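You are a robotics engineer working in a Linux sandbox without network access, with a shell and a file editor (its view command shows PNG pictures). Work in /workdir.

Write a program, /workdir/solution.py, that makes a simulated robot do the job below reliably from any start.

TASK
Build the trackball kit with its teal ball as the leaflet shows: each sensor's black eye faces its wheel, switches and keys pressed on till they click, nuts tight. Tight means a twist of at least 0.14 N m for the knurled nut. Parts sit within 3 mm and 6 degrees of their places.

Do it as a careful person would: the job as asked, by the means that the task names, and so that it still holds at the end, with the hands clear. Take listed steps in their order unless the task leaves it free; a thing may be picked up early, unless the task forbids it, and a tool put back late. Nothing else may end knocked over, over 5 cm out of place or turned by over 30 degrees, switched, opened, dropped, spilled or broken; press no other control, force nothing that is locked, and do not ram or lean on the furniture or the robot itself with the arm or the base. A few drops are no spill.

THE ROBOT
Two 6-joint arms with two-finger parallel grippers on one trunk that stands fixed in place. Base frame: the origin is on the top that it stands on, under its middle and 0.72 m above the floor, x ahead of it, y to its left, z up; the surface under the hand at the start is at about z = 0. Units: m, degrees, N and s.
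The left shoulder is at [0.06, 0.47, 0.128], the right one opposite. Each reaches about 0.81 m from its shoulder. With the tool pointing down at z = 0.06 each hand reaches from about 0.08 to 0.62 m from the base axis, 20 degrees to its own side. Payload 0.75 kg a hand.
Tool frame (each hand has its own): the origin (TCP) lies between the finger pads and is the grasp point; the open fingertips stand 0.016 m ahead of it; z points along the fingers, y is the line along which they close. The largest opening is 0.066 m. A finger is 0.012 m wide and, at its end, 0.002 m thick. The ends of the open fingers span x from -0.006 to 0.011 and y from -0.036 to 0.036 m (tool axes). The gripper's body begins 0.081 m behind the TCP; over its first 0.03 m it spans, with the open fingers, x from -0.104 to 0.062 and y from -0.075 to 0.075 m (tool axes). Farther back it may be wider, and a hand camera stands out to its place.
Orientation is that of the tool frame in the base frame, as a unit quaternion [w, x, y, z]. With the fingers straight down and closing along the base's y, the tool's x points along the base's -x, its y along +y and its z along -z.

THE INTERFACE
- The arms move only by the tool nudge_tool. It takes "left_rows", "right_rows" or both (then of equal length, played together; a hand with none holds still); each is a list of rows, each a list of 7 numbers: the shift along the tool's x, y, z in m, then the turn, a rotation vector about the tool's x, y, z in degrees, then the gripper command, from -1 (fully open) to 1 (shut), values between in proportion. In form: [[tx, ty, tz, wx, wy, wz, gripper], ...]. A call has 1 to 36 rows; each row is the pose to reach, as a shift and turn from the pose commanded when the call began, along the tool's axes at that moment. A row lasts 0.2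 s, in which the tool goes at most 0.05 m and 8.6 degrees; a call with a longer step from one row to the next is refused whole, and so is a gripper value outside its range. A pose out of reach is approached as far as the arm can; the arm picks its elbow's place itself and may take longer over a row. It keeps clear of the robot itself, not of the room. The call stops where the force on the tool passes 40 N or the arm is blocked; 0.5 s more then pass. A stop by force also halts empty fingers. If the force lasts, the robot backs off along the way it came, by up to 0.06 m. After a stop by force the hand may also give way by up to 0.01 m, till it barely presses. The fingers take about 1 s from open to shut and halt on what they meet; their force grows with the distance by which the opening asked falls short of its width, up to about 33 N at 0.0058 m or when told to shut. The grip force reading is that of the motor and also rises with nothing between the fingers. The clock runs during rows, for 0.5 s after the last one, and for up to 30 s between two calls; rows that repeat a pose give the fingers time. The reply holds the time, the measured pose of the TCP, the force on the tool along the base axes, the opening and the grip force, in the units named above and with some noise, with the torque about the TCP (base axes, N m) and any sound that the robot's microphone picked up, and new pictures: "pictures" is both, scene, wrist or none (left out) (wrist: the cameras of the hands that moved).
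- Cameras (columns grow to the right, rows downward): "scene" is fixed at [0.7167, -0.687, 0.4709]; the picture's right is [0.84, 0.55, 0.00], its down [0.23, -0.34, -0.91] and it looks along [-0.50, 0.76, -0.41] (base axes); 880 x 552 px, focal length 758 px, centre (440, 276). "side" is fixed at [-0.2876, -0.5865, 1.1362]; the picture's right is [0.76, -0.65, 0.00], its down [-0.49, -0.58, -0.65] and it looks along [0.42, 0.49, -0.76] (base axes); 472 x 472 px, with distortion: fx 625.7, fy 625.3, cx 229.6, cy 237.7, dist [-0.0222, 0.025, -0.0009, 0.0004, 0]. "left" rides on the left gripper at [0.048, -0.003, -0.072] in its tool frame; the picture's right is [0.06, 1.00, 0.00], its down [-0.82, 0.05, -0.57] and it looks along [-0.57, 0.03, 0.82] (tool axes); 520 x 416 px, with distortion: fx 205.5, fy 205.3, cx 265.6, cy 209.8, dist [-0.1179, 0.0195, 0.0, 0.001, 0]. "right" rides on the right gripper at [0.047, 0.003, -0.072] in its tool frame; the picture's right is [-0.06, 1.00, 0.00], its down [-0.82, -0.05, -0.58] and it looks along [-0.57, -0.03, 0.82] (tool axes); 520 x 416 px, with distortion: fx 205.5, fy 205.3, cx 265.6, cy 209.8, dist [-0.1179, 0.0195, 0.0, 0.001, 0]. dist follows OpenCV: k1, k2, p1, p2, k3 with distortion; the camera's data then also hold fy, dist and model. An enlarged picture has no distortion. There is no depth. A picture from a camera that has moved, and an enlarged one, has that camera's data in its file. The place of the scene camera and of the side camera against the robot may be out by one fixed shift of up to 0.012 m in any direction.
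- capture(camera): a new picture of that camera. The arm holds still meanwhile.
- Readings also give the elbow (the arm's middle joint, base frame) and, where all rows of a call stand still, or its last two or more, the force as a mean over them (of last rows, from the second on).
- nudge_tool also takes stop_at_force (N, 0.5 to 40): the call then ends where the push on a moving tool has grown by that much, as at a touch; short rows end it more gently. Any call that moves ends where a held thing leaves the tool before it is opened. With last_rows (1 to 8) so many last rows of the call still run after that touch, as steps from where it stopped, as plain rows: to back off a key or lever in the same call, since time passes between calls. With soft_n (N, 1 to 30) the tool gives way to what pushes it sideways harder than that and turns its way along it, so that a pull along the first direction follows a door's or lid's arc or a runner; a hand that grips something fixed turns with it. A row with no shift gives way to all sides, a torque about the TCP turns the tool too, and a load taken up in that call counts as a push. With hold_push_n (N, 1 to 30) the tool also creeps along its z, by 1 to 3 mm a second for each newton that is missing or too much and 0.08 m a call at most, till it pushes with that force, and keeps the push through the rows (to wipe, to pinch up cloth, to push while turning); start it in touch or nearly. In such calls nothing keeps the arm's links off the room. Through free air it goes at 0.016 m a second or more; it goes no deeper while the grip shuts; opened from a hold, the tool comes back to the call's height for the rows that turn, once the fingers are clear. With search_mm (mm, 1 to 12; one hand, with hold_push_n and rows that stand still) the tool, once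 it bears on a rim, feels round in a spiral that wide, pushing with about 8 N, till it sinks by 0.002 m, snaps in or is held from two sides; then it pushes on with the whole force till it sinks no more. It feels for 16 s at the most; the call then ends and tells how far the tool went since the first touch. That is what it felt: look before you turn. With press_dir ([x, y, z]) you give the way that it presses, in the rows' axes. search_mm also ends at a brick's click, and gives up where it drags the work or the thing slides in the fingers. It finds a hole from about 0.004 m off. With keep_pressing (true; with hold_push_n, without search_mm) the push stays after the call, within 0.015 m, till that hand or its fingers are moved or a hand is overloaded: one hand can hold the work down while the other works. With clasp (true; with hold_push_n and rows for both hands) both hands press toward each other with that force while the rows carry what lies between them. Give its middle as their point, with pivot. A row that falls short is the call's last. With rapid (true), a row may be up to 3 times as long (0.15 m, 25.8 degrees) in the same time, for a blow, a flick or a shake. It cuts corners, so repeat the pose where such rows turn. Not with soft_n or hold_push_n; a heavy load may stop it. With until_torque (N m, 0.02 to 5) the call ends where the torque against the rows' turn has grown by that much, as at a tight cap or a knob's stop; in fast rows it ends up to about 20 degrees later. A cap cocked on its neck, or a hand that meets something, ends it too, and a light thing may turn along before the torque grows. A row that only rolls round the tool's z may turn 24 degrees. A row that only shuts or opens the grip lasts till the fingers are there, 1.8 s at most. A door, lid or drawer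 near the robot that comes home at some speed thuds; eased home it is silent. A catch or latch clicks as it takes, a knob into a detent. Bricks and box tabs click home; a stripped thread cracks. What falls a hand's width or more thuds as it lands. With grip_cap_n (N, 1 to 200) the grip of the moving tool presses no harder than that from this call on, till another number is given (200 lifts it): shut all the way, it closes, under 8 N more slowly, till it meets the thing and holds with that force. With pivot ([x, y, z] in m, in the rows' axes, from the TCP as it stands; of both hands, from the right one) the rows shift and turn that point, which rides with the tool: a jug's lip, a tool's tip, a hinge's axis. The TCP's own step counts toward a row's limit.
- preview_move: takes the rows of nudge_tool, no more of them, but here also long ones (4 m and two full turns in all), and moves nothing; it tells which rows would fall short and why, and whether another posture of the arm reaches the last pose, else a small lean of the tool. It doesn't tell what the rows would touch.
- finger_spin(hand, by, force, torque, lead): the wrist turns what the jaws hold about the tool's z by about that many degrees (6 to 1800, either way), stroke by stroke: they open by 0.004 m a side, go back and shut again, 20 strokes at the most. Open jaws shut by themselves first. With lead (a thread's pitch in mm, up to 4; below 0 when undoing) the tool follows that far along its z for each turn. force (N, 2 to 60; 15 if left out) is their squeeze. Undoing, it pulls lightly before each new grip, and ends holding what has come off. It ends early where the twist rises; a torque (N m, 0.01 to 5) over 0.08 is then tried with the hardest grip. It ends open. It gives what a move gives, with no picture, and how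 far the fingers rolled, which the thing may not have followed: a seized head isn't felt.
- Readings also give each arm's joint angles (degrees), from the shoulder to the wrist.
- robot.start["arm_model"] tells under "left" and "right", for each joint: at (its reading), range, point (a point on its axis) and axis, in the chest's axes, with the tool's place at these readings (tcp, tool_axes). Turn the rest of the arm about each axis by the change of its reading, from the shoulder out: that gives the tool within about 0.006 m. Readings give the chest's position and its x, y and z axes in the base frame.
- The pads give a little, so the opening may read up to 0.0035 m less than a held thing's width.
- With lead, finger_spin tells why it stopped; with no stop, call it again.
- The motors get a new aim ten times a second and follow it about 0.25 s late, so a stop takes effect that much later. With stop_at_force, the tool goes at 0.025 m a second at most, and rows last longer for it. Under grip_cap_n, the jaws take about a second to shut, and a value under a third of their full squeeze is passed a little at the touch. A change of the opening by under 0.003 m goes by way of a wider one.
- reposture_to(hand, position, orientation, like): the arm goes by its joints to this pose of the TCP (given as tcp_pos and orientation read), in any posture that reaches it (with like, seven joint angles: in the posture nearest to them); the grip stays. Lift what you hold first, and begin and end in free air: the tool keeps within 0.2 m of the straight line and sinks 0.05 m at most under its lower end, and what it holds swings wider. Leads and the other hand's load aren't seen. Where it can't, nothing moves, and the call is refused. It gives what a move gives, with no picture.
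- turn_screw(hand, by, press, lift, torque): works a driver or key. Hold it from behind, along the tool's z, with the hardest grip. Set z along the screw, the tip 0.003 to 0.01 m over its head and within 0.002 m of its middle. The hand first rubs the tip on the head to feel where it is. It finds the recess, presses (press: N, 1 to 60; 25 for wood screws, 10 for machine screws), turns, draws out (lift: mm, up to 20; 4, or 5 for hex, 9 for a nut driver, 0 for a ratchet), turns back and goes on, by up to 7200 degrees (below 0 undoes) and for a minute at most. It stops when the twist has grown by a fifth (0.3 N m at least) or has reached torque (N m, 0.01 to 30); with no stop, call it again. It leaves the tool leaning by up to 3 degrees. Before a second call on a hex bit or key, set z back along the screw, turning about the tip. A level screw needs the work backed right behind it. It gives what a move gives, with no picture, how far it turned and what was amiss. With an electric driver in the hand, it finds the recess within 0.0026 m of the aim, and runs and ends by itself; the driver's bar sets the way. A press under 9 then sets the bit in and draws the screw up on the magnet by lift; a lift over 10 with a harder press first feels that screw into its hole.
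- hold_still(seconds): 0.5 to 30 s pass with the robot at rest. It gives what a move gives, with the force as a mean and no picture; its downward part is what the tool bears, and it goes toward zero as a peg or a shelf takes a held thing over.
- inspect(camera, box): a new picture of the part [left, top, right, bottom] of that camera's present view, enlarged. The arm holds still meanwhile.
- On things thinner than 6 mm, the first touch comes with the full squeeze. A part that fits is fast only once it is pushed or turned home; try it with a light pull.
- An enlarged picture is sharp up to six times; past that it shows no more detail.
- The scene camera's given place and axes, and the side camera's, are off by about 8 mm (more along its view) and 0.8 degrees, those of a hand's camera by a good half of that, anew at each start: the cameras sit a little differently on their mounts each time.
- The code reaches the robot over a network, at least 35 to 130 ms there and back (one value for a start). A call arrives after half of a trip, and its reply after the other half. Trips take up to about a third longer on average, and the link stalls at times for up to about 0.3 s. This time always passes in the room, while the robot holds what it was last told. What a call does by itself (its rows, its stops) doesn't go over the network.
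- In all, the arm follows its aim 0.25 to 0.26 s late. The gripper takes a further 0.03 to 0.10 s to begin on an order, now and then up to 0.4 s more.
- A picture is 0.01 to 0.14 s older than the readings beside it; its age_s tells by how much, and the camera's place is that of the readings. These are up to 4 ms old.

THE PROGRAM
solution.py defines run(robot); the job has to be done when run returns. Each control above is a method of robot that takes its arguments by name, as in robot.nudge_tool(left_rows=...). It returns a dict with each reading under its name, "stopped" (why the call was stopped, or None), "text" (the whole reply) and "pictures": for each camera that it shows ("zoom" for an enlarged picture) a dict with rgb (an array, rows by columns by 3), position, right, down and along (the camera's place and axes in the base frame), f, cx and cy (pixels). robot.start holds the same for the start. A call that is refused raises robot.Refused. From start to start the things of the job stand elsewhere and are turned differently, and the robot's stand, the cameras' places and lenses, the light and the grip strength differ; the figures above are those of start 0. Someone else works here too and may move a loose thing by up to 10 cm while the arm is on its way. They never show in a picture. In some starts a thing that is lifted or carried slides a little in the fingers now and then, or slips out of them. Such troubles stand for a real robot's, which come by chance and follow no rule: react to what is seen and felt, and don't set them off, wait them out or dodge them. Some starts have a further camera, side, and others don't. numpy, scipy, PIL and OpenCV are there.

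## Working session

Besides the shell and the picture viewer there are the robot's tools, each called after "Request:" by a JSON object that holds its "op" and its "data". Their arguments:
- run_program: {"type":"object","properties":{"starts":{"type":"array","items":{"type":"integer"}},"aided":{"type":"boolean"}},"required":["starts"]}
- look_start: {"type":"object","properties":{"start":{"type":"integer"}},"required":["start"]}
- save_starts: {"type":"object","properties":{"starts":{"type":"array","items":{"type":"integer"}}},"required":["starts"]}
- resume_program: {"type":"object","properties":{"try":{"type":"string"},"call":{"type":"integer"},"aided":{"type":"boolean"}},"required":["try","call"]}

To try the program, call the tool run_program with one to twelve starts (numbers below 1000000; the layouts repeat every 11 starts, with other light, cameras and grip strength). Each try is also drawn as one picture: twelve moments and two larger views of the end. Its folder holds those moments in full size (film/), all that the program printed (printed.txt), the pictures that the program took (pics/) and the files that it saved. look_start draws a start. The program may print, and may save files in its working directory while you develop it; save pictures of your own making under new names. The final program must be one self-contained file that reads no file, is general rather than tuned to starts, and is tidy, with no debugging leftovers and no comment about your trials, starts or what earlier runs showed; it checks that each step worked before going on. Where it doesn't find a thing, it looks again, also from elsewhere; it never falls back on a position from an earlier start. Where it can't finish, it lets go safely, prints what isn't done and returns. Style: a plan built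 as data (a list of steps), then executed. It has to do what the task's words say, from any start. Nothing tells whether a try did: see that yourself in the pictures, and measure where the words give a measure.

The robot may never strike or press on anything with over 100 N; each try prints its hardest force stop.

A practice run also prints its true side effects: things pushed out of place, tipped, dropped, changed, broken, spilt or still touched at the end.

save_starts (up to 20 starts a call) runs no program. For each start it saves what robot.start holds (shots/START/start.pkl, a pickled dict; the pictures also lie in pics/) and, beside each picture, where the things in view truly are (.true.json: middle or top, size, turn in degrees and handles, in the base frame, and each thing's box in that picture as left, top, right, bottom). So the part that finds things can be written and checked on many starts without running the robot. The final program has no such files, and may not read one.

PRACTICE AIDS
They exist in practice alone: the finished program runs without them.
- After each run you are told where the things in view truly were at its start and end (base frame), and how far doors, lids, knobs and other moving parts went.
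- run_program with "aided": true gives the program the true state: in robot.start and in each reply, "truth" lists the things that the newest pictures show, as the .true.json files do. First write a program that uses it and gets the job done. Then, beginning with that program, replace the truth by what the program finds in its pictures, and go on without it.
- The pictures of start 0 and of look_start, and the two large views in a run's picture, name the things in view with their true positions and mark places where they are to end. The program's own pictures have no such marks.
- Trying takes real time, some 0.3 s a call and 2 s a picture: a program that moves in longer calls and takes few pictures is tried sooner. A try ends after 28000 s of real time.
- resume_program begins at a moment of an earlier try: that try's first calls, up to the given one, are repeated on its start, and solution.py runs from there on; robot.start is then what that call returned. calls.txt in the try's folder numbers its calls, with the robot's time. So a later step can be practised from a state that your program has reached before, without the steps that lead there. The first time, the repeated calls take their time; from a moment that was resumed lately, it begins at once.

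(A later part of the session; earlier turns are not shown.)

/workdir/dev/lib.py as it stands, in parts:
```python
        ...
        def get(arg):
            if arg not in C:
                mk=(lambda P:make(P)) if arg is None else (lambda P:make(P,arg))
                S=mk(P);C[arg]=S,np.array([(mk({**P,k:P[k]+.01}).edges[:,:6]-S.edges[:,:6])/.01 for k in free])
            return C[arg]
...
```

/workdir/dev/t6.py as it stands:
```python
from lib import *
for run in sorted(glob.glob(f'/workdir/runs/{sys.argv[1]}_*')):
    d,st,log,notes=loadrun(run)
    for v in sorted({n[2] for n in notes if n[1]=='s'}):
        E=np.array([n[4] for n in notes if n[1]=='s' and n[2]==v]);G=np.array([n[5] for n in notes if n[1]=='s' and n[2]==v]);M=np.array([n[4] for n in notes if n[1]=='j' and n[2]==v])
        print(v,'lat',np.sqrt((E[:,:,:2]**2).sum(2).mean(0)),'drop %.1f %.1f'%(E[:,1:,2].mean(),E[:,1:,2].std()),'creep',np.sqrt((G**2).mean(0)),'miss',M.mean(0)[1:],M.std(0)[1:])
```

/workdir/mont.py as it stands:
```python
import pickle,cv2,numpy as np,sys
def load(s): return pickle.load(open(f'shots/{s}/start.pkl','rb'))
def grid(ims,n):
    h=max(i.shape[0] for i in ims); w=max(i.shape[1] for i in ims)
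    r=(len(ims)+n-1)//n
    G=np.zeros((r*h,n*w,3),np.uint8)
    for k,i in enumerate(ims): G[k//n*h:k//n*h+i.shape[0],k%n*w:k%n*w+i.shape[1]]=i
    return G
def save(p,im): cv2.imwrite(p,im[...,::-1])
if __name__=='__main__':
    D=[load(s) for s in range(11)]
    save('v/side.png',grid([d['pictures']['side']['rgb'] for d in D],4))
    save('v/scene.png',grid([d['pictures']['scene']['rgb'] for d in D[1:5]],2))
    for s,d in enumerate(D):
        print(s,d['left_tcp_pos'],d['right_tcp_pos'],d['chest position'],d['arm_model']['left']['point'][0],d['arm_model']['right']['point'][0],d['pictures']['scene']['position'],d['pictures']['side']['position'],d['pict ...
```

```bash
cd /workdir; cat src/j_builder.py; cat dev/rec.py dev/mk.sh dev/ed.py
```

```text
# ---------------------------------------------------------------- building

CONFIRMED = 0.42  # the least likeness at close range
ATTEMPTS = 5


@dataclass
class Load:
    """A thing in the fingers, with its pose in the tool's frame."""
    thing: Thing
    route: Route
    in_hand: np.ndarray
    width: float

    def tool_for(self, pose):
        return pose @ inverse(self.in_hand)


class Builder:
    def __init__(self, robot):
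        self.robot = robot
        self.arms = [Arm(robot, side) for side in ("left", "right")]
        self.bench = Bench(self.arms)
        self.scout = Scout(self.arms, self.bench)
        self.arm, self.load = self.arms[0], None
        self.remaining = list(PLAN)

    def travel(self, target):
        """Rise, cross over everything on the way, and come down on the target."""
        arm, start = self.arm, self.arm.pose
        self.scout.make_way(arm)
        relief = Relief(self.bench.shape(), self.bench.clutter)
        heights = np.maximum(np.maximum(relief.padded, relief.clutter), 35)
        points = np.vstack([HAND_POINTS, fill(finger_shape(arm.width), (3, 2, 3))])
        if self.load:
            points = np.vstack([points, carry(self.load.in_hand, self.load.thing.kind.shape.corners())])
        inward = [shift(np.clip(LANE_X - pose[0, 3], -80, 100)) @ pose for pose in (start, target)]
        ways = []
        for way in ([], inward[:1], inward[1:], inward):
            way = [start, *way, target]
            poses = np.vstack([arm.links.between(a, b, np.linspace(0, 1, 20)) for a, b in itertools.pairwise(way)])
            level = (poses[:, 2, 3] - relief.headroom(heights, poses, points)).max() + 12
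            if all(arm.leeway(pose) > 0 for pose in way[1:-1]):
                ways.append((level + 25 * len(way), min(level, LANE_Z), way))
        _, level, way = min(ways, key=lambda option: option[0])
        way = [shift(z=max(0.0, level - pose[2, 3])) @ pose for pose in way]
        arm.move(*way[int(start[2, 3] >= level):], *[target][:int(target[2, 3] < level)])

    def measure(self, thing, deviation, afresh=False):
        """Bring the thing's pose up to date from a close look; give how far it changed."""
        kind, before = thing.kind, thing.pose
        view = self.arm.look(thing.middle, kind.radius + 2.5 * deviation[0] + 3)
        blockers = self.bench.around(thing.middle, without=thing)
        found = judge(view, kind, track(view, kind.shape, thing.pose, deviation, blockers), blockers)
        if afresh:
            other = recognise(view, kind, thing.middle, 20, blockers)
            found = other if other.likeness > found.likeness + 0.05 else found
        NOTE("measure", kind.name, found.likeness, found.pose, twist_between(before, found.pose))
        if found.likeness < CONFIRMED:
            self.bench.loose.remove(thing)
            self.bench.mistakes.append(thing)
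            raise Setback(f"the {kind.name} is not where it was seen")
        thing.pose = found.pose
        return np.linalg.norm(carry(thing.pose, kind.hull) - carry(before, kind.hull), axis=1).max()

    def hover(self, thing, route, height):
        """The route's hold on the thing, raised until the fingertips are that high above it."""
        tool = thing.pose @ route.grip
        return shift(z=thing.shape.corners()[:, 2].max() + height - carry(tool, [PAD, 0, FINGERTIP])[2]) @ tool

    def approach(self, step):
        """Bring a hand over the handiest part for the step; give the part and its route."""
        if self.scout.missing([step.kind]):
            self.scout.sweep()
            self.scout.take_stock([later.kind for later in self.remaining])
        for _ in range(3):
            options = [(thing, plan_route(self.arms, self.bench, thing, step))
                       for thing in self.bench.loose if thing.kind is step.kind]
            if not options:
                raise Setback(f"no {step.kind.name} was found")
            thing, route = min(options, key=lambda option: option[1].cost)
            NOTE("route", step.name, route.arm.side, route.cost, route.width, route.gaps, route.final, route.grip, route.target)
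            self.arm = route.arm
            self.arm.set_opening(route.width + 2 * route.gaps[0])
            self.travel(self.hover(thing, route, 25 + 0.6 * thing.kind.radius))
            if self.measure(thing, spread(6, 6, 4, 1, 1, 5), afresh=True) < 12:
                return thing, route
        raise Setback(f"the {step.kind.name} does not stay in one place")

    def pick(self, thing, route):
        arm = self.arm
        arm.move(self.hover(thing, route, 8))
        self.measure(thing, spread(2, 2, 2, 0.7, 0.7, 2))
        arm.lower(shift(z=3) @ thing.pose @ route.grip)
        self.measure(thing, spread(1.5, 1.5, 1, 0.5, 0.5, 2))
        arm.lower(thing.pose @ route.grip)
        NOTE("grasp", twist_between(thing.pose @ route.grip, arm.pose), inverse(arm.pose) @ thing.pose)
        arm.set_opening(0)
        NOTE("shut", arm.width, route.width, arm.reply[arm.side + "_gripper_force"])
        if not -5 < arm.width - route.width < 2.5:
            raise Setback(f"the fingers did not close on the {thing.kind.name}")
        self.load = Load(thing, route, inverse(route.grip), arm.width)
        self.bench.loose.remove(thing)
        arm.move(shift(z=18) @ arm.pose, pace=5)
        self.check_hold()

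    def check_hold(self):
        if self.arm.width < self.load.width - 4:
            name, self.load = self.load.thing.kind.name, None
            raise Setback(f"the {name} slipped out of the fingers")

    def measure_load(self):
        """Bring the pose in the hand up to date."""
        self.check_hold()
        arm, load, kind = self.arm, self.load, self.load.thing.kind
        view = arm.look(carry(arm.pose @ load.in_hand, kind.middle), kind.radius + 8)
        view = view.placed(arm.mount, finger_shape(arm.width).only_solids())
        fit = track(view, kind.shape, load.in_hand, spread(1.5, 0.7, 1.2, 3, 4, 2), level=False)
        NOTE("load", kind.name, fit.quality, arm.pose @ fit.pose, twist_between(inverse(load.route.grip), fit.pose))
        load.in_hand = fit.pose

    def measure_kit(self, spot, kit_pose, deviation):
        """The kit's pose as this hand sees it from here, best known near the spot."""
        arm = self.arm
        view = arm.look(spot, 60)
        blockers = self.load.thing.kind.shape.at(arm.pose @ self.load.in_hand) if self.load else Shape()
        centre = frame(kit_pose, spot)
        fit = track(view, self.bench.kit.at(inverse(centre) @ kit_pose), centre, deviation, blockers.only_solids())
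        NOTE("kit", fit.quality, fit.pose @ inverse(centre) @ kit_pose, twist_between(centre, fit.pose), len(PLAN) - len(self.remaining))
        if fit.quality < CONFIRMED:
            raise Setback("the base is not where it was seen")
        return fit.pose @ inverse(centre) @ kit_pose

    def sink(self, target, firmest=4.0):
        """Lower the load towards the target until it rests on something; give the height that is left."""
        arm, tool, push = self.arm, self.load.tool_for(target), 0.0
        while push <= firmest and arm.pose[2, 3] > tool[2, 3] - 3:
            if arm.steer(tool, 2.5, self.load.in_hand[:3, 3], push=push, free=False) < 0.8:
                push += 2
            NOTE("sink", push, twist_between(target, arm.pose @ self.load.in_hand))
        return arm.pose[2, 3] - tool[2, 3]

    def let_go(self):
        arm, load = self.arm, self.load
        arm.relax()
        load.thing.pose, self.load = arm.pose @ load.in_hand, None
        self.bench.loose.append(load.thing)
        arm.set_opening(load.route.width + 2 * load.route.gaps[1])
        arm.move(self.hover(load.thing, load.route, 8), pace=6)

    def set_down(self):
        target = self.load.route.target
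        self.travel(self.load.tool_for(shift(z=20) @ target))
        self.measure_load()
        self.arm.move(self.load.tool_for(shift(z=8) @ target))
        self.sink(target, firmest=2)
        self.let_go()

    def insert(self, step):
        """Line the load up over its seat by sight and lower it in; give the kit's pose as seen from here."""
        arm, load, kit_pose = self.arm, self.load, self.bench.base
        seat = shift(z=-step.drop) @ inverse(kit_pose) @ load.route.target
        self.travel(load.tool_for(shift(z=step.entry + 25) @ kit_pose @ seat))
        self.measure_load()
        kit_pose = self.measure_kit((kit_pose @ seat)[:3, 3], kit_pose, spread(3, 3, 1.5, 0.5, 0.5, 1.5))
        for _ in range(3):
            arm.move(load.tool_for(shift(z=step.entry + 11) @ kit_pose @ seat))
            arm.lower(load.tool_for(shift(z=step.entry + 4) @ kit_pose @ seat), load.in_hand[:3, 3])
            self.measure_load()
            kit_pose = self.measure_kit((kit_pose @ seat)[:3, 3], kit_pose, spread(1, 1, 1, 0.4, 0.4, 0.7))
            if step.kind is BALLS:
                arm.lower(load.tool_for(shift(z=step.drop) @ kit_pose @ seat))
                return kit_pose
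            left = self.sink(shift(z=step.drop) @ kit_pose @ seat)
            self.measure_load()
            self.measure_kit((kit_pose @ seat)[:3, 3], kit_pose, spread(1, 1, 1, 0.4, 0.4, 0.7))
            if left < (step.entry - 2.5 if step.finish else 2.5):
                return kit_pose
            arm.move(shift(z=step.entry + 5 - left) @ arm.pose, pace=5)
        raise Setback(f"the {step.name} does not go in")

    def press(self):
        """Press the load down ever harder until it clicks."""
        for force in range(6, 37, 5):
            self.arm.drive([shift(z=-2) @ self.arm.pose] * 2, push=force, free=False)
            NOTE("press", force, self.arm.pose @ self.load.in_hand, self.arm.reply["text"])
            if "click" in self.arm.reply["text"]:
                return True
        return False

    def tighten(self):
        arm = self.arm
        for _ in range(3):
            reply = arm.read(self.robot.finger_spin(hand=arm.side, by=1800, force=20, torque=0.2, lead=2))
            NOTE("spin", reply["text"], arm.pose @ self.load.in_hand)
            if reply["stopped"]:
                break
        arm.lead, arm.grip = np.zeros(6), 1 - 2 * arm.width / FULL_OPENING

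    def check_seat(self, thing, step, seat, kit_pose):
        thing.pose = kit_pose @ seat
        self.arm.move(shift(z=10 + 0.4 * thing.kind.radius) @ self.arm.pose)
        kit, self.bench.kit = self.bench.kit, self.bench.kit + thing.kind.shape.at(seat).only_solids()
        try:
            kit_pose = self.measure_kit(thing.pose[:3, 3], kit_pose, spread(2, 2, 1, 0.4, 0.4, 1))
        finally:
            self.bench.kit = kit
        self.bench.base = shift(*kit_pose[:2, 3]) @ spin(z=heading(kit_pose))
        thing.pose = kit_pose @ seat
        self.measure(thing, spread(2, 2, 3, 3, 3, 3))
        error = twist_between(seat, inverse(kit_pose) @ thing.pose)
        NOTE("seated", step.name, error)
        if length(error[:3]) > 4.5 or length(error[3:]) > np.radians(8):
            print(step.name, "off", np.round(error, 2))

    def carry_out(self, step):
        while True:
            thing, route = self.approach(step)
            self.pick(thing, route)
            if route.final:
                break
            self.set_down()
        seat = shift(z=-step.drop) @ inverse(self.bench.base) @ route.target
        kit_pose = self.insert(step)
        if step.finish == "click":
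            self.press()
        elif step.finish == "tighten":
            self.tighten()
        self.let_go()
        self.check_seat(thing, step, seat, kit_pose)
        self.bench.loose.remove(thing)
        self.bench.kit += thing.kind.shape.at(seat)

    def recover(self):
        if self.load:
            self.let_go()
        else:
            self.arm.set_opening(self.arm.width + 8)
            self.arm.move(shift(z=30) @ self.arm.pose)

    def build(self):
        self.scout.calibrate()
        self.scout.take_stock([step.kind for step in self.remaining])
        NOTE('loose',[(t.kind.name,t.likeness,t.pose) for t in self.bench.loose]); cv2.imwrite('clutter.png',np.uint8(np.clip(self.bench.clutter*2,0,255)))
        while self.remaining:
            step = self.remaining[0]
            for _ in range(2):
                try:
                    self.carry_out(step)
                    break
                except Setback as setback:
                    print(f"{step.name}: {setback}")
                    NOTE("setback", str(setback))
                    self.recover()
            self.remaining.pop(0)


def run(robot):
    builder = Builder(robot)
    builder.build()
    builder.scout.make_way()


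import pickle, time, traceback
class Recorder:
    def __init__(s,robot): s._r=robot; s.start=robot.start; s.Refused=robot.Refused; s.log=[]; s.notes=[]
    def __getattr__(s,name):
        def call(**kw):
            r=getattr(s._r,name)(**kw)
            s.log.append((name,kw,{k:(v if k!='pictures' else {c:{a:b for a,b in p.items() if a!='rgb'} for c,p in v.items()}) for k,v in r.items()}))
            return r
        return call
    def note(s,*a): s.notes.append((len(s.log),)+a)
def NOTE(*a): REC.note(*a)
_vi=View.__init__
def _vinit(s,*a): _vi(s,*a);s.call=len(REC.log)-1
View.__init__=_vinit
_run=run
def run(robot):
    global REC
    REC=Recorder(robot);t0=time.process_time()
    try: _run(REC)
    except Exception: print(traceback.format_exc()[-700:])
    finally:
        st={k:(v if k!='pictures' else {c:{a:b for a,b in p.items() if a!='rgb'} for c,p in v.items()}) for k,v in robot.start.items()}
        REC.note('cpu',time.process_time()-t0)
        pickle.dump((st,REC.log,REC.notes),open('log.pkl','wb'))
cd /workdir; cat src/*.py "$@" dev/rec.py > solution.py; python solution.py; date
def sub(f,a,b):
    import glob
    f=glob.glob(f'/workdir/src/{f}_*.py')[0] if len(f)==1 else f
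    s=open(f).read();assert s.count(a)==1,(f,a,s.count(a));open(f,'w').write(s.replace(a,b))
def cut(f,a,b,new):
    import glob
    f=glob.glob(f'/workdir/src/{f}_*.py')[0] if len(f)==1 else f
    s=open(f).read();assert s.count(a)==1,(f,a,s.count(a));i=s.index(a);j=s.index(b,i+1) if b else len(s);open(f,'w').write(s[:i]+new+s[j:])
```

```bash
cd /workdir; ls runs | tail -20; ls runs/016*; cat dev/lg.py dev/pv.py dev/lib.py dev/t4.py
```

```text
011_start104
011_start105
011_start106
011_start107
011_start108
011_start109
011_start110
012_start100
012_start101
013_start101
013_start104
014_start101
014_start104
015_start100
015_start101
016_start101
016_start102
017_start101
017_start102
017_start103
runs/016_start101:
calls.txt
clutter.png
film
film.png
log.pkl
pics
printed.txt
solution.py

runs/016_start102:
calls.txt
clutter.png
film
film.png
log.pkl
pics
printed.txt
solution.py
from lib import *
np.set_printoptions(precision=1)
def f(x): return ' '.join(f'{v:.1f}' for v in np.ravel(x))
def show(run,only=None,kinds=None):
    d,st,log,notes=loadrun(run);cur='';last=''
    for n in notes:
        k=n[1]
        if k=='route': cur=n[2]
        if only and not any(o in cur for o in only): continue
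        if kinds and k not in kinds: continue
        if k=='route': s=f'\n== {n[2]} {n[3]} c{n[4]:.0f} w{n[5]} g{f(n[6])} {"" if n[7] else "RELAY "+f(n[9][:2,3])}'
        elif k=='measure': s=f'meas {n[3]:.2f} z{n[4][2,3]:.1f} [{f(n[5]*D57)}]'
        elif k=='grasp': s=f'grasp [{f(n[2]*D57)}]'
        elif k=='shut': s=f'shut {n[2]:.1f}'
        elif k=='load': s=f'load {n[3]:.2f} [{f(n[5]*D57)}]'
        elif k=='kit': s=f'kit {n[2]:.2f} [{f(n[4]*D57)}]'
        elif k=='sink': s=f'{"sink " if last!=k else ""}p{n[2]:.0f}({f(n[3][:3])})'
        elif k=='press': s=f'press {n[2]} {f(n[3][:3,3])} {"CLICK" if "click" in n[4] else ""} F{f(log[n[0]-1][2][[q for q in log[n[0]-1][1] if "rows" in q][0][:-4]+"force"])}'
        elif k=='seated': s=f'SEATED [{f(n[3]*D57)}]'
        elif k=='spin': s='spin '+n[2].split('left_tcp')[0][:330].replace('\n',' ')+f(n[3][:3,3])
        elif k in('setback','cpu','info'): s=f'{k.upper()} {n[2:]}'
        else: continue
        print((s if k=='sink' and last==k else f'{s} @{n[0]}' if k in('route','setback','load','measure') else s),end='; ');last=k
    print()
if __name__=='__main__': show(sys.argv[1],sys.argv[2].split(',') if len(sys.argv)>2 and sys.argv[2] else None,sys.argv[3].split(',') if len(sys.argv)>3 else None)
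from lib import *
# pv.py run call call ... : pictures with the fit noted right after them
run=sys.argv[1];A,view,st,log,notes,base=calibrated(run);ims=[]
for c in map(int,sys.argv[2:]):
    v=view(c-1);im=v.rgb.copy()
    for n in notes:
        if n[0]==c and n[1] in('measure','load'): draw(v,KINDS[n[2]].shape.at(n[4]),im=im)
        if n[0]==c and n[1]=='kit': draw(v,(BASE+join(s.kind.shape.at(s.seat) for s in PLAN[:n[5]])).at(n[3]),im=im)
    cv2.putText(im,str(c),(2,16),0,.6,(255,255,255),2);ims.append(im)
save('v/a.png',grid(ims,3 if len(ims)!=4 else 2))
import sys,glob,pickle,os
sys.path.insert(0,'/workdir')
for _f in sorted(glob.glob('/workdir/src/*.py')): exec(compile(open(_f).read(),_f,'exec'))
from mont import grid,save,load
np.set_printoptions(suppress=True,linewidth=200,precision=2)
def campose(p):
    R=np.array([p['right'],p['down'],p['along']]).T;u,_,v=np.linalg.svd(R)
    return frame(u@v,np.array(p['position'])*1e3)
def draw(view,shape,blockers=Shape(),im=None,col=(255,0,255),s=1):
    im=cv2.resize(view.rgb,None,fx=s,fy=s,interpolation=cv2.INTER_CUBIC) if im is None else im
    for u in edge_samples(view,shape,blockers,most=3000)[1]:
        x,y=np.round((u+.5)*s-.5).astype(int);im[y,x]=col
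    return im
def bundle(make,P,items,free,dev,rounds=(4,3,2,1.5,1.1,1.1),sig=2.0,verbose=False):
    """items: list of [[(view,arg,blockers)],pose,prior]"""
    P=dict(P);P0=dict(P)
    for sg in rounds:
        n=len(free);H=np.eye(n)/sig**2;g=np.array([(P0[k]-P[k])/sig**2 for k in free]);C={}
        def get(arg):
            if arg not in C:
                mk=(lambda P:make(P)) if arg is None else (lambda P:make(P,arg))
                S=mk(P);C[arg]=S,np.array([(mk({**P,k:P[k]+.01}).edges[:,:6]-S.edges[:,:6])/.01 for k in free])
            return C[arg]
        qs=[]
        for it in items:
            f=refine([(v,get(a)[0],b) for v,a,b in it[0]],it[1],dev,prior=it[2],blurs=(sg*1.5,sg));it[1]=f.pose;qs.append(f.quality)
            A=[];B=[];w=[];r=[]
            for v,a,b in it[0]:
                S,D=get(a);Sp=S.at(f.pose);W=Sp.edges[:,13].copy();Sp.edges[:,13]=np.arange(len(W))
                pts,pix,nor,idx=edge_samples(v,Sp,b,most=2000);idx=idx.astype(int)
                if len(pts)<9: continue
                e=Sp.edges[idx];t=(np.linalg.norm(pts-e[:,:3],axis=1)/np.linalg.norm(e[:,3:6]-e[:,:3],axis=1))[None,:,None]
                d=(D[:,idx,:3]*(1-t)+D[:,idx,3:]*t)@f.pose[:3,:3].T
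                J=pixel_rates(v,pts,nor,f.pose[:3,3]);fo,tr=match_edges(*edge_profiles(v,pix,nor,int(3*sg+3)),np.zeros(len(pts)),sg)
                A.append(J);B.append((d*J[None,:,:3]).sum(2).T);w.append(tr*W[idx]*.1);r.append(fo)
            if not A: continue
            A,B,w,r=map(np.concatenate,(A,B,w,r));St=np.diag(dev**-2.)
            Haa=np.linalg.inv(A.T*w@A+St);Hab=A.T*w@B
            H+=B.T*w@B-Hab.T@Haa@Hab;g+=B.T*w@r-Hab.T@Haa@(A.T*w@r-St@twist_between(it[2],f.pose))
        d=np.linalg.solve(H,g)
        for k,x in zip(free,d): P[k]+=x
        if verbose: print(sg,'q',np.round(np.mean(qs),3),np.round(min(qs),2),'step',np.round(abs(d).max(),2))
    sd=np.sqrt(np.diag(np.linalg.inv(H)))
    print('q',np.round(np.mean(qs),2),np.round(min(qs),2),{k:round(float(v),2) for k,v in P.items()},'loose',{k:round(float(s),2) for k,s in zip(free,sd) if s>.15})
    return P
import json
def loadrun(run):
    d=run if os.path.isdir(run) else f'/workdir/runs/{run}'
    st,log,notes=pickle.load(open(d+'/log.pkl','rb'));return d,st,log,notes
def runpics(d,log):
    """index of call -> picture with rgb loader"""
    files=sorted(f for f in glob.glob(d+'/pics/*_zoom.png'));files.sort(key=lambda f:int(os.path.basename(f).split('_')[0]))
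    idx=[i for i,l in enumerate(log) if l[0]=='inspect']
    files=files[len(files)-len(idx):]
    return dict(zip(idx,files))
def getpic(log,files,i):
    p=dict(log[i][2]['pictures']['zoom']);p['rgb']=cv2.imread(files[i])[...,::-1].copy();return p
def plot(curves,w=300,h=260,title=''):
    im=np.full((h,w,3),255,np.uint8);P=np.vstack([np.c_[x,y] for x,y in curves]);lo,hi=P.min(0),P.max(0)
    cols=[(220,0,0),(0,150,0),(0,0,255),(200,140,0),(160,0,200),(0,170,190),(0,0,0)]
    for k,(x,y) in enumerate(curves):
        p=(np.c_[x,y]-lo)/np.maximum(hi-lo,1e-9)*[w-20,-(h-35)]+[10,h-10];cv2.polylines(im,[np.int32(p)],False,cols[k%7],1,cv2.LINE_AA)
    cv2.putText(im,f'{title} y {lo[1]:.2f}..{hi[1]:.2f}',(4,14),0,.45,(0,0,0));cv2.rectangle(im,(0,0),(w-1,h-1),(0,0,0));return im
class Rb: pass
def replay(run):
    """arms and a function giving the view of call i"""
    d,st,log,notes=loadrun(run);F=runpics(d,log);r=Rb();r.start=st;A={h:Arm(r,h) for h in('left','right')}
    def view(i):
        a=A[log[i][1]['camera']];a.read(next((log[j][2] for j in range(i,-1,-1) if 'left_tcp_pos' in log[j][2]),st));return a.framed(View(getpic(log,F,i),a))
    return A,view,st,log,notes
D57=np.array([1,1,1,57.3,57.3,57.3])
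def NOTE(*a): pass
TN={'trackball base':'base','slotted roller':'slotted roller','idler roller':'idler','wheel sensor':'sensor','top plate':'top plate','thumb wheel ring':'ring','resin ball':'teal ball','switch board':'switch board','wrist rest':'wrist rest','knurled nut':'nut','key switch':'switch','key cap':'key'}
KINDS={k.name:k for k in [s.kind for s in PLAN]+[BASES,RACKS]}
def calibrated(run):
    A,view,st,log,notes=replay(run);c=[n for n in notes if n[1]=='calib'][-1]
    for a,x in zip(A.values(),c[4]): a.offsets,a.stand,a.mount,a.table_tone=x
    return A,view,st,log,notes,c[3]
from lib import *
for run in sys.argv[1:]:
    d,st,log,notes=loadrun(run)
    print(run,len(log),sum(l[0]=='inspect' for l in log),[(i,l[2].get('heard'),(l[2]['stopped'] or '')[:70]) for i,l in enumerate(log) if 'heard' in l[2]['text'] or l[2]['stopped']])
```

```bash
cd /workdir; ls shots | head -30; ls shots/100 shots/100/pics; cat shots/100/pics/*scene*.true.json | head -80
```

```text
0
1
10
11
12
13
14
15
16
17
18
19
2
20
21
22
23
24
25
26
27
28
29
3
30
4
5
6
7
8ls: cannot access 'shots/100': No such file or directory
ls: cannot access 'shots/100/pics': No such file or directory
cat: 'shots/100/pics/*scene*.true.json': No such file or directory
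```

```bash
cd /workdir; python dev/lg.py 016_start101 | cut -c1-1500; cat runs/016_start101/printed.txt | head -60
```

```text
== first sensor left c8 w18 g7.0 7.0  @176; meas 0.68 z-1.0 [-0.3 0.9 -1.1 -0.3 -0.2 0.3] @179; meas 0.65 z-0.7 [0.6 -0.1 0.4 -0.2 -0.2 0.1] @181; meas 0.66 z-1.0 [-0.1 0.1 -0.3 0.0 0.1 -0.1] @186; grasp [0.4 -0.0 -0.3 0.3 0.4 -0.1]; shut 16.7; load 0.76 [0.0 0.1 -0.7 -0.1 -0.4 -0.2] @194; kit 0.78 [-0.2 0.0 0.4 -0.0 -0.0 0.0]; load 0.75 [-0.0 0.0 -0.7 0.1 -0.5 -0.2] @198; kit 0.72 [0.0 -0.1 0.2 -0.0 0.1 -0.1]; sink p0(0.3 0.4 10.1); p0(-0.1 0.8 3.9); p0(-0.1 0.3 -0.0); p2(0.3 -0.2 -0.0); p4(0.7 -0.3 -0.1); p6(0.8 -0.2 -0.1); load 0.73 [0.0 0.2 -0.7 -0.2 -0.5 -0.4] @206; kit 0.71 [0.5 0.2 -0.4 0.0 0.0 0.2]; kit 0.74 [-0.1 -0.1 -0.4 0.0 -0.1 0.1]; meas 0.67 z14.3 [0.4 -0.0 0.1 -0.2 -0.1 -0.3] @213; SEATED [0.0 0.4 0.1 0.1 -0.2 -0.3]; 
== second sensor left c3 w18 g7.0 7.0  @213; meas 0.61 z-1.7 [0.9 -0.4 -1.9 -2.3 -0.4 0.3] @217; meas 0.69 z-1.6 [0.5 -0.3 0.2 -0.4 -0.2 0.0] @219; meas 0.68 z-1.4 [-0.2 0.2 0.2 -0.1 -0.0 0.1] @223; grasp [0.2 -0.8 0.6 0.5 -0.4 0.3]; shut 16.9; load 0.68 [2.3 -0.2 0.1 0.8 3.8 0.6] @228; kit 0.80 [0.5 0.5 0.0 -0.2 0.2 0.1]; load 0.73 [0.4 0.1 -0.1 -0.0 -0.5 0.6] @231; kit 0.79 [-0.2 0.3 -0.1 -0.1 0.1 -0.0]; sink p0(0.5 1.0 15.8); p0(0.7 0.5 13.5); p0(1.0 0.2 11.9); p0(0.2 -0.1 10.0); p0(0.5 0.6 8.2); p0(0.4 0.5 5.9); p0(0.6 0.5 3.8); p0(0.5 0.6 1.8); p2(0.6 0.6 1.0); p4(0.6 0.4 0.9); p6(0.7 0.1 0.8); load 0.68 [0.5 -0.0 0.1 0.3 -0.1 0.4] @244; kit 0.80 [0.5 0.2 0.3 0.0 -0.0 0.0]; kit 0.79 [0.5 -0.1 0.0 0.0 -0.2 0.0]; meas 0.69 z14.5 [-0.3 0.4 0.5 0.2 -0.4 -0.2] @251; SEATED [-0.3 -0.3 0.5 0.4 0.2 -0.2]; 
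== first roller left c4 w12 g7.0 7.0  @251; meas 0.60 z30.4 [-0.2 -0.0 -2.4 -0.2 -0.1 0.1] @254; meas 0.64 z30.2 [0.3 -0.1 -0.2 0.0 -0.0 -0.0] @256; meas 0.67 z30.3 [0.1 -0.0 0.1 0.0 0.0 0.0] @262; grasp [-0.1 -0.2 -0.1 -0.8 -0.5 -0.2]; shut 10.5; load 0.74 [-0.2 0.1 -1.1 0.0 1.2 -0.3] @267; kit 0.64 [-0.0 -0.4 0.9 -0.2 0.1 -0.1]; load 0.73 [-0.2 0.1 -1.2 0.1 1.2 -0.2] @270; kit 0.62 [-0.1 0.1 -0.2 -0.1 0.0 0.0]; sink p0(1.2 -0.3 9.3); p0(-1.0 0.0 4.0); p0(1.0 -0.3 2.5); p0(-0.0 0.4 -0.2); p2(0.3 -0.6 -0.4); p4(0.3 -0.7 -0.5); p6(0.3 -0.5 -1.3); load 0.65 [-0.2 0.1 -1.4 0.1 -0.4 -0.2] @279; kit 0.62 [0.1 0.0 -0.3 0.0 0.1 0.1]; kit 0.66 [-0.0 -0.2 0.2 0.3 -0.1 0.0]; meas 0.56 z34.0 [0.0 -0.5 -1.0 -0.2 -2.4 -0.1] @286; SEATED [0.5 0.1 -1.0 2.4 -0.1 -0.1]; 
== second roller left c4 w12 g7.0 4.5  @286; meas 0.61 z30.3 [-0.7 0.6 -2.2 -0.1 -0.1 0.4] @289; meas 0.61 z30.2 [0.1 0.5 -0.1 0.1 0.0 -0.1] @291; meas 0.67 z30.1 [0.4 0.0 -0.0 0.0 0.0 0.0] @297; grasp [0.2 0.7 -0.3 -0.6 -0.8 -0.3]; shut 10.8; load 0.73 [-2.0 0.1 -2.3 0.3 1.0 0.1] @302; kit 0.66 [-0.4 -0.2 0.3 -0.1 0.2 0.1]; load 0.72 [-2.0 0.1 -2.3 0.3 1.0 0.1] @306; kit 0.67 [0.7 0.4 0.4 -0.1 0.0 -0.0]; sink p0(0.2 -0.7 10.9); p2(-0.2 -0.5 10.2); p4(0.2 -0.7 10.2); p6(0.2 -0.6 10.1); load 0.73 [-2.0 0.1 -2.2 0.4 0.9 0.1] @312; kit 0.67 [-0.2 -0.2 -0.3 -0.1 0.0 0.1]; load 0.71 [-2.0 0.2 -2.3 1.0 1.0 0.1] @316; kit 0.68 [-0.3 -0.2 -0.2 0.0 0.0 0.0]; sink p0(0.7 0.3 13.2); p2(-0.6 -0.4 12.6); p2(0.7 -0.2 10.3); p4(0.7 -0.2 10.3); p6(0.8 -0.3 10.3); load 0.73 [-2.0 0.2 -2.3 1.3 0.9 0.1] @323; kit 0.68 [0.2 -0.1 -0.2 -0.1 -0.1 0.0]; load 0.73 [-2.0 0.1 -2.2 1.7 0.9 0.0] @331; kit 0.67 [-0.0 0.2 0.0 -0.1 -0.0 0.1]; sink p0(0.5 -1.2 12.5); p0(-0.0 -0.2 10.6); p0(-0.1 0.2 7.4); p0(-0.1 -0.7 5.9); p0(-0.5 -0.8 4.6); p0(-0.9 -0.7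 2.4); p0(-0.1 0.0 -0.5); p2(-0.1 -0.1 -1.0); p4(-0.1 -0.1 -1.0); p6(-0.1 -0.1 -1.0); load 0.68 [-2.0 0.2 -2.3 1.9 0.8 0.0] @343; kit 0.66 [0.2 0.1 -0.2 -0.0 -0.1 0.1]; kit 0.68 [-0.0 -0.5 -0.2 0.1 -0.0 -0.0]; meas 0.64 z33.5 [-0.4 0.1 -0.8 0.1 0.0 0.1] @350; SEATED [-0.1 -0.4 -0.8 -0.0 0.1 0.1]; 
== idler left c3 w12 g7.0 7.0  @350; meas 0.73 z30.0 [-1.4 1.4 -2.9 0.7 0.0 0.4] @353; meas 0.75 z30.1 [0.3 -0.0 0.1 0.1 -0.0 -0.2] @355; meas 0.75 z30.1 [0.4 0.2 -0.0 0.1 0.0 -0.1] @361; grasp [-1.1 -0.6 0.2 -0.7 -0.4 0.2]; shut 10.5; load 0.76 [-1.0 0.1 -1.9 -0.4 0.1 -0.1] @366; kit 0.66 [-0.3 0.9 0.2 0.2 -0.2 -0.0]; load 0.77 [-1.0 0.1 -1.9 -0.8 0.1 -0.1] @369; kit 0.68 [0.1 0.0 -0.0 -0.0 -0.0 0.0]; sink p0(1.2 1.2 10.9); p0(0.1 0.5 7.7); p0(-0.1 0.5 5.1); p0(0.1 0.5 2.5); p0(0.3 -0.2 0.3); p0(0.1 0.3 -1.4); p2(0.2 0.4 -1.3); p4(0.2 0.1 -1.5); p6(0.3 0.0 -1.5); load 0.62 [-0.8 0.1 -2.3 -1.0 0.4 -0.1] @380; kit 0.66 [0.1 0.1 -0.2 -0.1 0.0 0.0]; kit 0.67 [-0.1 -0.0 -0.0 0.0 -0.0 -0.1]; meas 0.78 z33.6 [-0.3 0.6 -0.6 0.8 0.0 -0.0] @387; SEATED [-0.6 -0.4 -0.6 -0.0 0.8 -0.0]; 
== switch board right c2 w14 g7.0 7.0  @387; meas 0.65 z-1.9 [-0.7 -0.7 -2.3 -0.2 0.0 0.2] @392; meas 0.64 z-1.4 [-0.2 -0.4 0.6 -0.2 0.1 -0.0] @394; meas 0.63 z-1.5 [-0.0 -0.7 -0.2 -0.1 0.1 -0.0] @397; grasp [1.8 1.3 0.6 0.0 -0.5 0.2]; shut 13.0; load 0.79 [-0.9 -0.0 -1.4 -0.4 -0.4 0.0] @402; kit 0.63 [-0.2 -1.0 -0.1 -0.1 0.1 0.1]; load 0.81 [-0.9 -0.0 -1.5 -0.4 -0.2 0.1] @408; kit 0.64 [0.2 0.3 0.5 -0.1 0.1 -0.2]; sink p0(0.0 0.1 9.9); p0(-0.3 -0.3 7.5); p0(-0.2 -0.1 4.5); p0(-0.0 0.3 2.5); p0(-0.2 -0.4 0.7); p2(-0.2 -0.4 0.6); p4(-0.2 -0.2 0.3); p6(-0.2 -0.2 0.3); load 0.79 [-0.7 -0.1 -1.7 -0.2 0.3 0.1] @418; kit 0.64 [-0.0 0.1 -0.5 0.0 0.1 -0.0]; kit 0.65 [-0.3 -0.3 -0.5 -0.1 -0.3 0.2]; meas 0.68 z19.8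 [0.2 -0.0 0.9 0.0 0.1 -0.2] @425; SEATED [0.0 0.2 0.9 -0.2 0.0 -0.2]; 
== red switch right c2 w14 g7.0 7.0  @425; meas 0.80 z-0.8 [0.1 -0.0 -0.9 2.2 0.7 0.1] @428; meas 0.79 z-1.0 [-0.2 0.3 -0.2 0.8 0.0 0.0] @430; meas 0.74 z-1.2 [0.0 0.1 -0.3 0.4 0.0 -0.0] @435; grasp [-0.3 0.0 -0.1 -0.7 -0.5 0.1]; shut 12.8; load 0.73 [-0.8 -0.4 -0.2 0.8 1.6 0.4] @441; kit 0.67 [0.0 0.5 -0.1 -0.1 -0.1 -0.3]; load 0.72 [-0.9 -0.4 -0.2 0.9 1.2 0.5] @445; kit 0.67 [0.2 0.2 0.4 0.0 -0.0 0.0]; sink p0(-0.7 -0.9 8.0); p0(-0.6 -1.1 5.7); p0(-0.5 -1.1 3.3); p0(-0.3 -0.4 2.0); p2(-0.2 -0.2 1.8); p4(-0.3 -0.4 1.1); p6(-0.3 -0.4 0.9); load 0.70 [-1.4 -0.2 0.4 0.2 0.7 0.2] @454; kit 0.66 [-0.5 -0.7 0.1 -0.1 -0.2 0.1]; press 6 259.7 20.2 21.1  F1.8 4.2 12.1; press 11 259.6 20.2 21.1  F3.4 8.0 18.2; press 16 259.6 20.2 21.0  F-0.8 -0.4 19.1; press 21 259.7 20.1 20.2  F2.2 4.2 25.6; press 26 259.4 20.4 19.2  F4.9 13.4 31.0; press 31 259.4 20.2 18.8  F-0.6 -1.8 32.6; press 36 259.7 20.1 18.9  F-2.5 -5.5 -1.3; kit 0.66 [0.1 -0.6 -0.2 0.0 0.2 0.2]; meas 0.74 z24.9 [0.3 -1.6 4.2 -0.7 -1.2 -0.3] @468; SEATED [1.6 0.3 4.2 1.2 -0.7 -0.3]; 
== yellow switch right c2 w14 g7.0 7.0  @468; meas 0.76 z-1.9 [0.2 -0.4 -2.1 0.5 0.7 0.2] @471; meas 0.78 z-0.7 [0.1 -0.0 1.2 -0.1 -2.6 -0.4] @473; meas 0.79 z-1.0 [-0.1 -0.1 -0.3 -0.3 0.1 -0.1] @478; grasp [-0.2 0.2 -0.8 0.6 2.8 -0.2]; shut 12.5; load 0.72 [-1.0 -0.5 -0.6 1.6 -1.7 1.0] @484; kit 0.67 [0.3 0.3 0.4 0.3 0.1 -0.1]; load 0.73 [-1.0 -0.5 -0.7 1.7 -2.1 1.0] @490; kit 0.65 [-0.1 -0.3 -0.0 -0.1 0.0 -0.1]; sink p0(0.1 0.1 7.8); p0(0.5 -0.7 4.1); p0(0.5 -0.2 2.2); p0(0.4 0.2 1.3); p2(0.4 0.3 1.3); p4(0.4 0.4 1.3); p6(0.4 0.4 1.2); load 0.73 [-1.3 -0.7 -0.2 2.3 -2.4 0.4] @499; kit 0.65 [0.1 0.1 0.1 -0.3 -0.0 -0.0]; press 6 258.8 -35.7 21.6  F0.3 2.6 16.7; press 11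 258.8 -35.6 21.6  F-2.0 -3.7 17.1; press 16 258.7 -35.6 21.5  F-1.1 0.0 24.2; press 21 258.7 -35.6 21.4  F-0.2 2.2 27.6; press 26 258.5 -35.5 21.2  F-0.9 0.8 29.3; press 31 258.4 -35.6 20.0  F-0.5 1.4 33.5; press 36 258.5 -35.8 19.2  F-4.5 -7.2 36.4; CPU (51.92346426,); 
red switch off [ 1.6   0.31  4.22  0.02 -0.01 -0.01]
~~^^
  File "solution.py", line 1451, in let_go
    arm.relax()
    ~~~~~~~~~^^
  File "solution.py", line 676, in relax
    self.send([self.angles])
    ~~~~~~~~~^^^^^^^^^^^^^^^
  File "solution.py", line 620, in send
    self.read(self.robot.nudge_tool(**{self.side + "_rows": rows}, **options))
              ~~~~~~~~~~~~~~~~~~~~~^^^^^^^^^^^^^^^^^^^^^^^^^^^^^^^^^^^^^^^^^^
  File "solution.py", line 1575, in call
    r=getattr(s._r,name)(**kw)
           ~~~~~~~~~~~~^^
Refused: row 1 steps farther than a row can; nothing moved
```

View /workdir/runs/016_start101/film.png

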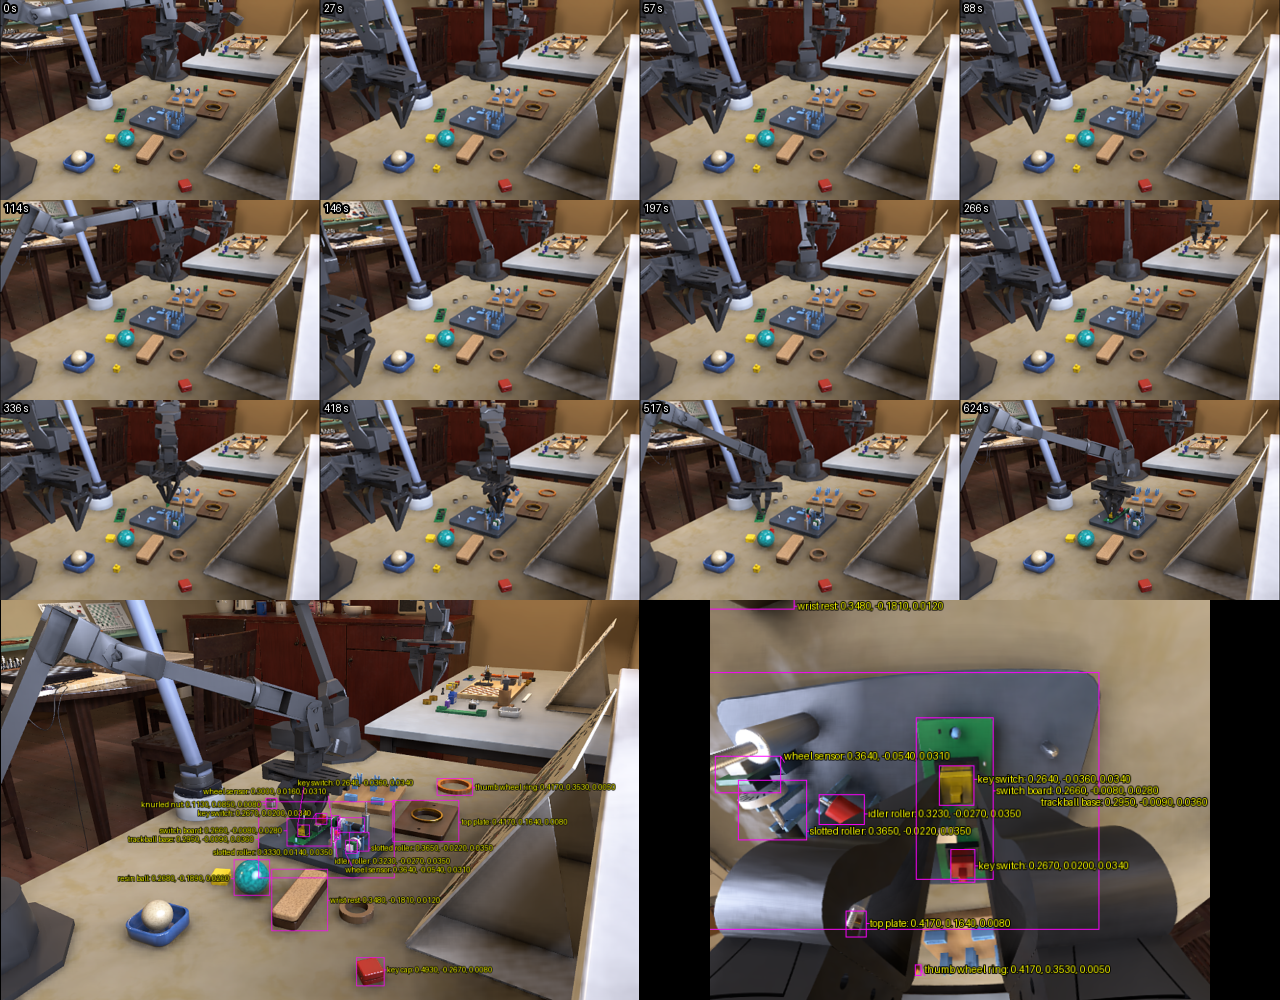

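```bash
cd /workdir; python dev/t4.py 016_start101 016_start102; cat dev/e10.py; python dev/t6.py 017; python - <<'E'
import pickle
st,log,notes=pickle.load(open('runs/016_start101/log.pkl','rb'))
for l in log:
    if l[2].get('heard'): print(l[2]['text']); print(l[2].keys()); break
E
```

```text
016_start101 507 191 [(451, 'snap', ''), (461, None, 'stopped in row 2 (right hand): the force on the tool passed its limit '), (494, 'snap', '')]
016_start102 444 174 [(432, 'snap', '')]

def run(robot):
    A={h:Arm(robot,h) for h in('left','right')};rng=np.random.default_rng(int(robot.start['left_tcp_pos'][0]*1e4))
    for h,sg in (('left',1),('right',-1)): A[h].move(shift(300,sg*400,200)@DOWN)
    h,sg=(('left',1),('right',-1))[rng.integers(2)];a=A[h];big=np.array([1,1,1,0,0,0]);drive=a.drive
    def step(poses,**k):
        goal=a.angles_for(poses[0]);q0=a.angles;sense=np.clip((goal-q0)/np.radians(.07 if v<3 else np.array([.07,.07,.07,.2,.2,.2])),-1,1);f=FRICTION*sense;aim=goal+f
        rows={0:[aim],1:[aim,aim,aim-f*big],2:[np.where(big,q0-.5*f,aim),aim],3:[np.where(big,q0-.5*f,aim),aim,aim,aim-1.3*f*big]}[v]
        a.send(rows);miss=goal-a.angles;robot.note('j',v,np.degrees(goal-q0),np.degrees(miss))
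        a.lead=a.lead-.3*np.clip(miss,-.01,.01)*np.r_[0,1,1,1,1,1]
    for i in range(5):
        T=shift(rng.uniform(220,360),sg*rng.uniform(0,60) if i%2==0 else sg*rng.uniform(100,300),105)@spin(z=-sg*rng.uniform(0,120))@DOWN
        for v in range(4):
            a.drive=drive;a.move(shift(10,10,50)@T,shift(z=20)@T);a.drive=step;E=[]
            for k in range(7):
                r=a.steer(T,2.5);E.append(np.r_[(carry(a.pose,[0,0,16])-carry(T,[0,0,16]))[:2],r])
            p=a.pose;a.set_opening(20+20*(v%2));robot.note('s',v,i,np.array(E),twist_between(p,a.pose)[:3])
0 lat [1.04 0.77 0.55 0.78 0.55 0.68 0.43] drop 2.8 0.8 creep [0.7  0.88 2.  ] miss [-0.05  0.03  0.01 -0.03  0.04] [0.14 0.22 0.14 0.23 0.11]
1 lat [0.95 1.06 1.14 1.11 1.04 1.47 1.25] drop 2.4 0.7 creep [0.53 0.51 0.76] miss [ 0.02 -0.01  0.03 -0.01 -0.01] [0.08 0.19 0.21 0.14 0.17]
2 lat [0.89 0.87 1.08 1.23 0.72 0.55 0.5 ] drop 2.6 1.1 creep [0.4 0.6 1.3] miss [ 0.01 -0.04 -0.02  0.07 -0.01] [0.08 0.23 0.2  0.17 0.14]
3 lat [1.26 1.07 0.79 1.32 0.87 0.72 0.48] drop 2.3 0.8 creep [0.53 0.46 0.08] miss [-0.02  0.07  0.01 -0.04 -0.  ] [0.11 0.25 0.17 0.17 0.14]
0 lat [1.86 1.34 1.17 0.92 0.65 0.43 0.47] drop 2.6 1.3 creep [0.54 0.6  2.01] miss [-0.04  0.06  0.02 -0.1   0.01] [0.15 0.28 0.25 0.24 0.1 ]
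1 lat [0.98 0.84 1.21 1.21 0.84 1.26 1.13] drop 2.4 1.2 creep [0.63 0.47 0.18] miss [ 0.02 -0.02  0.03  0.05 -0.01] [0.11 0.25 0.15 0.21 0.13]
2 lat [0.59 0.94 1.   0.83 0.79 0.6  0.96] drop 2.4 1.4 creep [0.89 0.54 1.18] miss [ 0.03 -0.05 -0.01  0.06 -0.  ] [0.08 0.31 0.14 0.24 0.14]
3 lat [1.   1.53 1.17 1.04 1.08 1.15 0.91] drop 2.0 0.7 creep [0.11 0.38 0.06] miss [-0.01  0.09  0.01 -0.05 -0.02] [0.1  0.2  0.17 0.17 0.15]
0 lat [1.26 0.81 0.93 0.92 0.66 0.48 0.69] drop 3.4 0.6 creep [0.52 0.6  1.46] miss [-0.09 -0.01  0.04  0.04  0.05] [0.17 0.22 0.2  0.21 0.14]
1 lat [1.18 0.75 1.13 1.2  0.96 0.81 0.98] drop 2.2 0.9 creep [0.27 0.33 0.14] miss [ 0.01  0.04 -0.03 -0.02  0.02] [0.11 0.19 0.14 0.21 0.22]
2 lat [1.18 0.56 0.73 0.85 1.07 0.72 0.93] drop 2.7 0.7 creep [0.67 0.88 0.81] miss [-0.01 -0.03  0.03  0.08  0.  ] [0.13 0.24 0.15 0.19 0.23]
3 lat [0.66 1.15 0.74 1.02 0.94 1.   1.35] drop 2.4 0.8 creep [0.41 0.61 0.45] miss [-0.    0.05  0.01 -0.06 -0.04] [0.12 0.24 0.13 0.21 0.15]
time: 566.9
left_tcp_pos: [0.3017, 0.4699, 0.1983]
left_orientation: [-0.001, 0.718, -0.696, 0.011]
left_force: [-0.9, -0.6, -0.7]
left_ft_torque: [0.05, -0.06, 0.11]
left_gripper_width: 0.0256
left_gripper_force: 0.0
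left_joint angles: [-0.6, -22.6, 0.0, 118.3, 0.8, 83.3, 91.1]
left_elbow: [0.0006, 0.4688, 0.4296]
right_tcp_pos: [0.2647, 0.0264, 0.0474]
right_orientation: [0.012, -0.689, 0.725, 0.016]
right_force: [-2.9, -9.3, 5.3]
right_ft_torque: [0.22, -0.08, 0.02]
right_gripper_width: 0.0128
right_gripper_force: 33.5
right_joint angles: [67.2, 40.1, 0.0, 63.8, 1.2, 74.0, -20.3]
right_elbow: [0.1551, -0.2495, 0.321]
right joints allow a turn about the tool's z of: [190.0, -150.0]
chest position: [-0.0002, -0.0002, 0.128]
chest axes: [[1.0, 0.0, 0.0], [0.0, 1.0, 0.0], [0.0, 0.0, 1.0]]
heard: snap
dict_keys(['stopped', 'text', 'time', 'left_tcp_pos', 'left_orientation', 'left_force', 'left_ft_torque', 'left_gripper_width', 'left_gripper_force', 'left_joint angles', 'left_elbow', 'right_tcp_pos', 'right_orientation', 'right_force', 'right_ft_torque', 'right_gripper_width', 'right_gripper_force', 'right_joint angles', 'right_elbow', "right joints allow a turn about the tool's z of", 'chest position', 'chest axes', 'heard', 'truth', 'pictures'])
```

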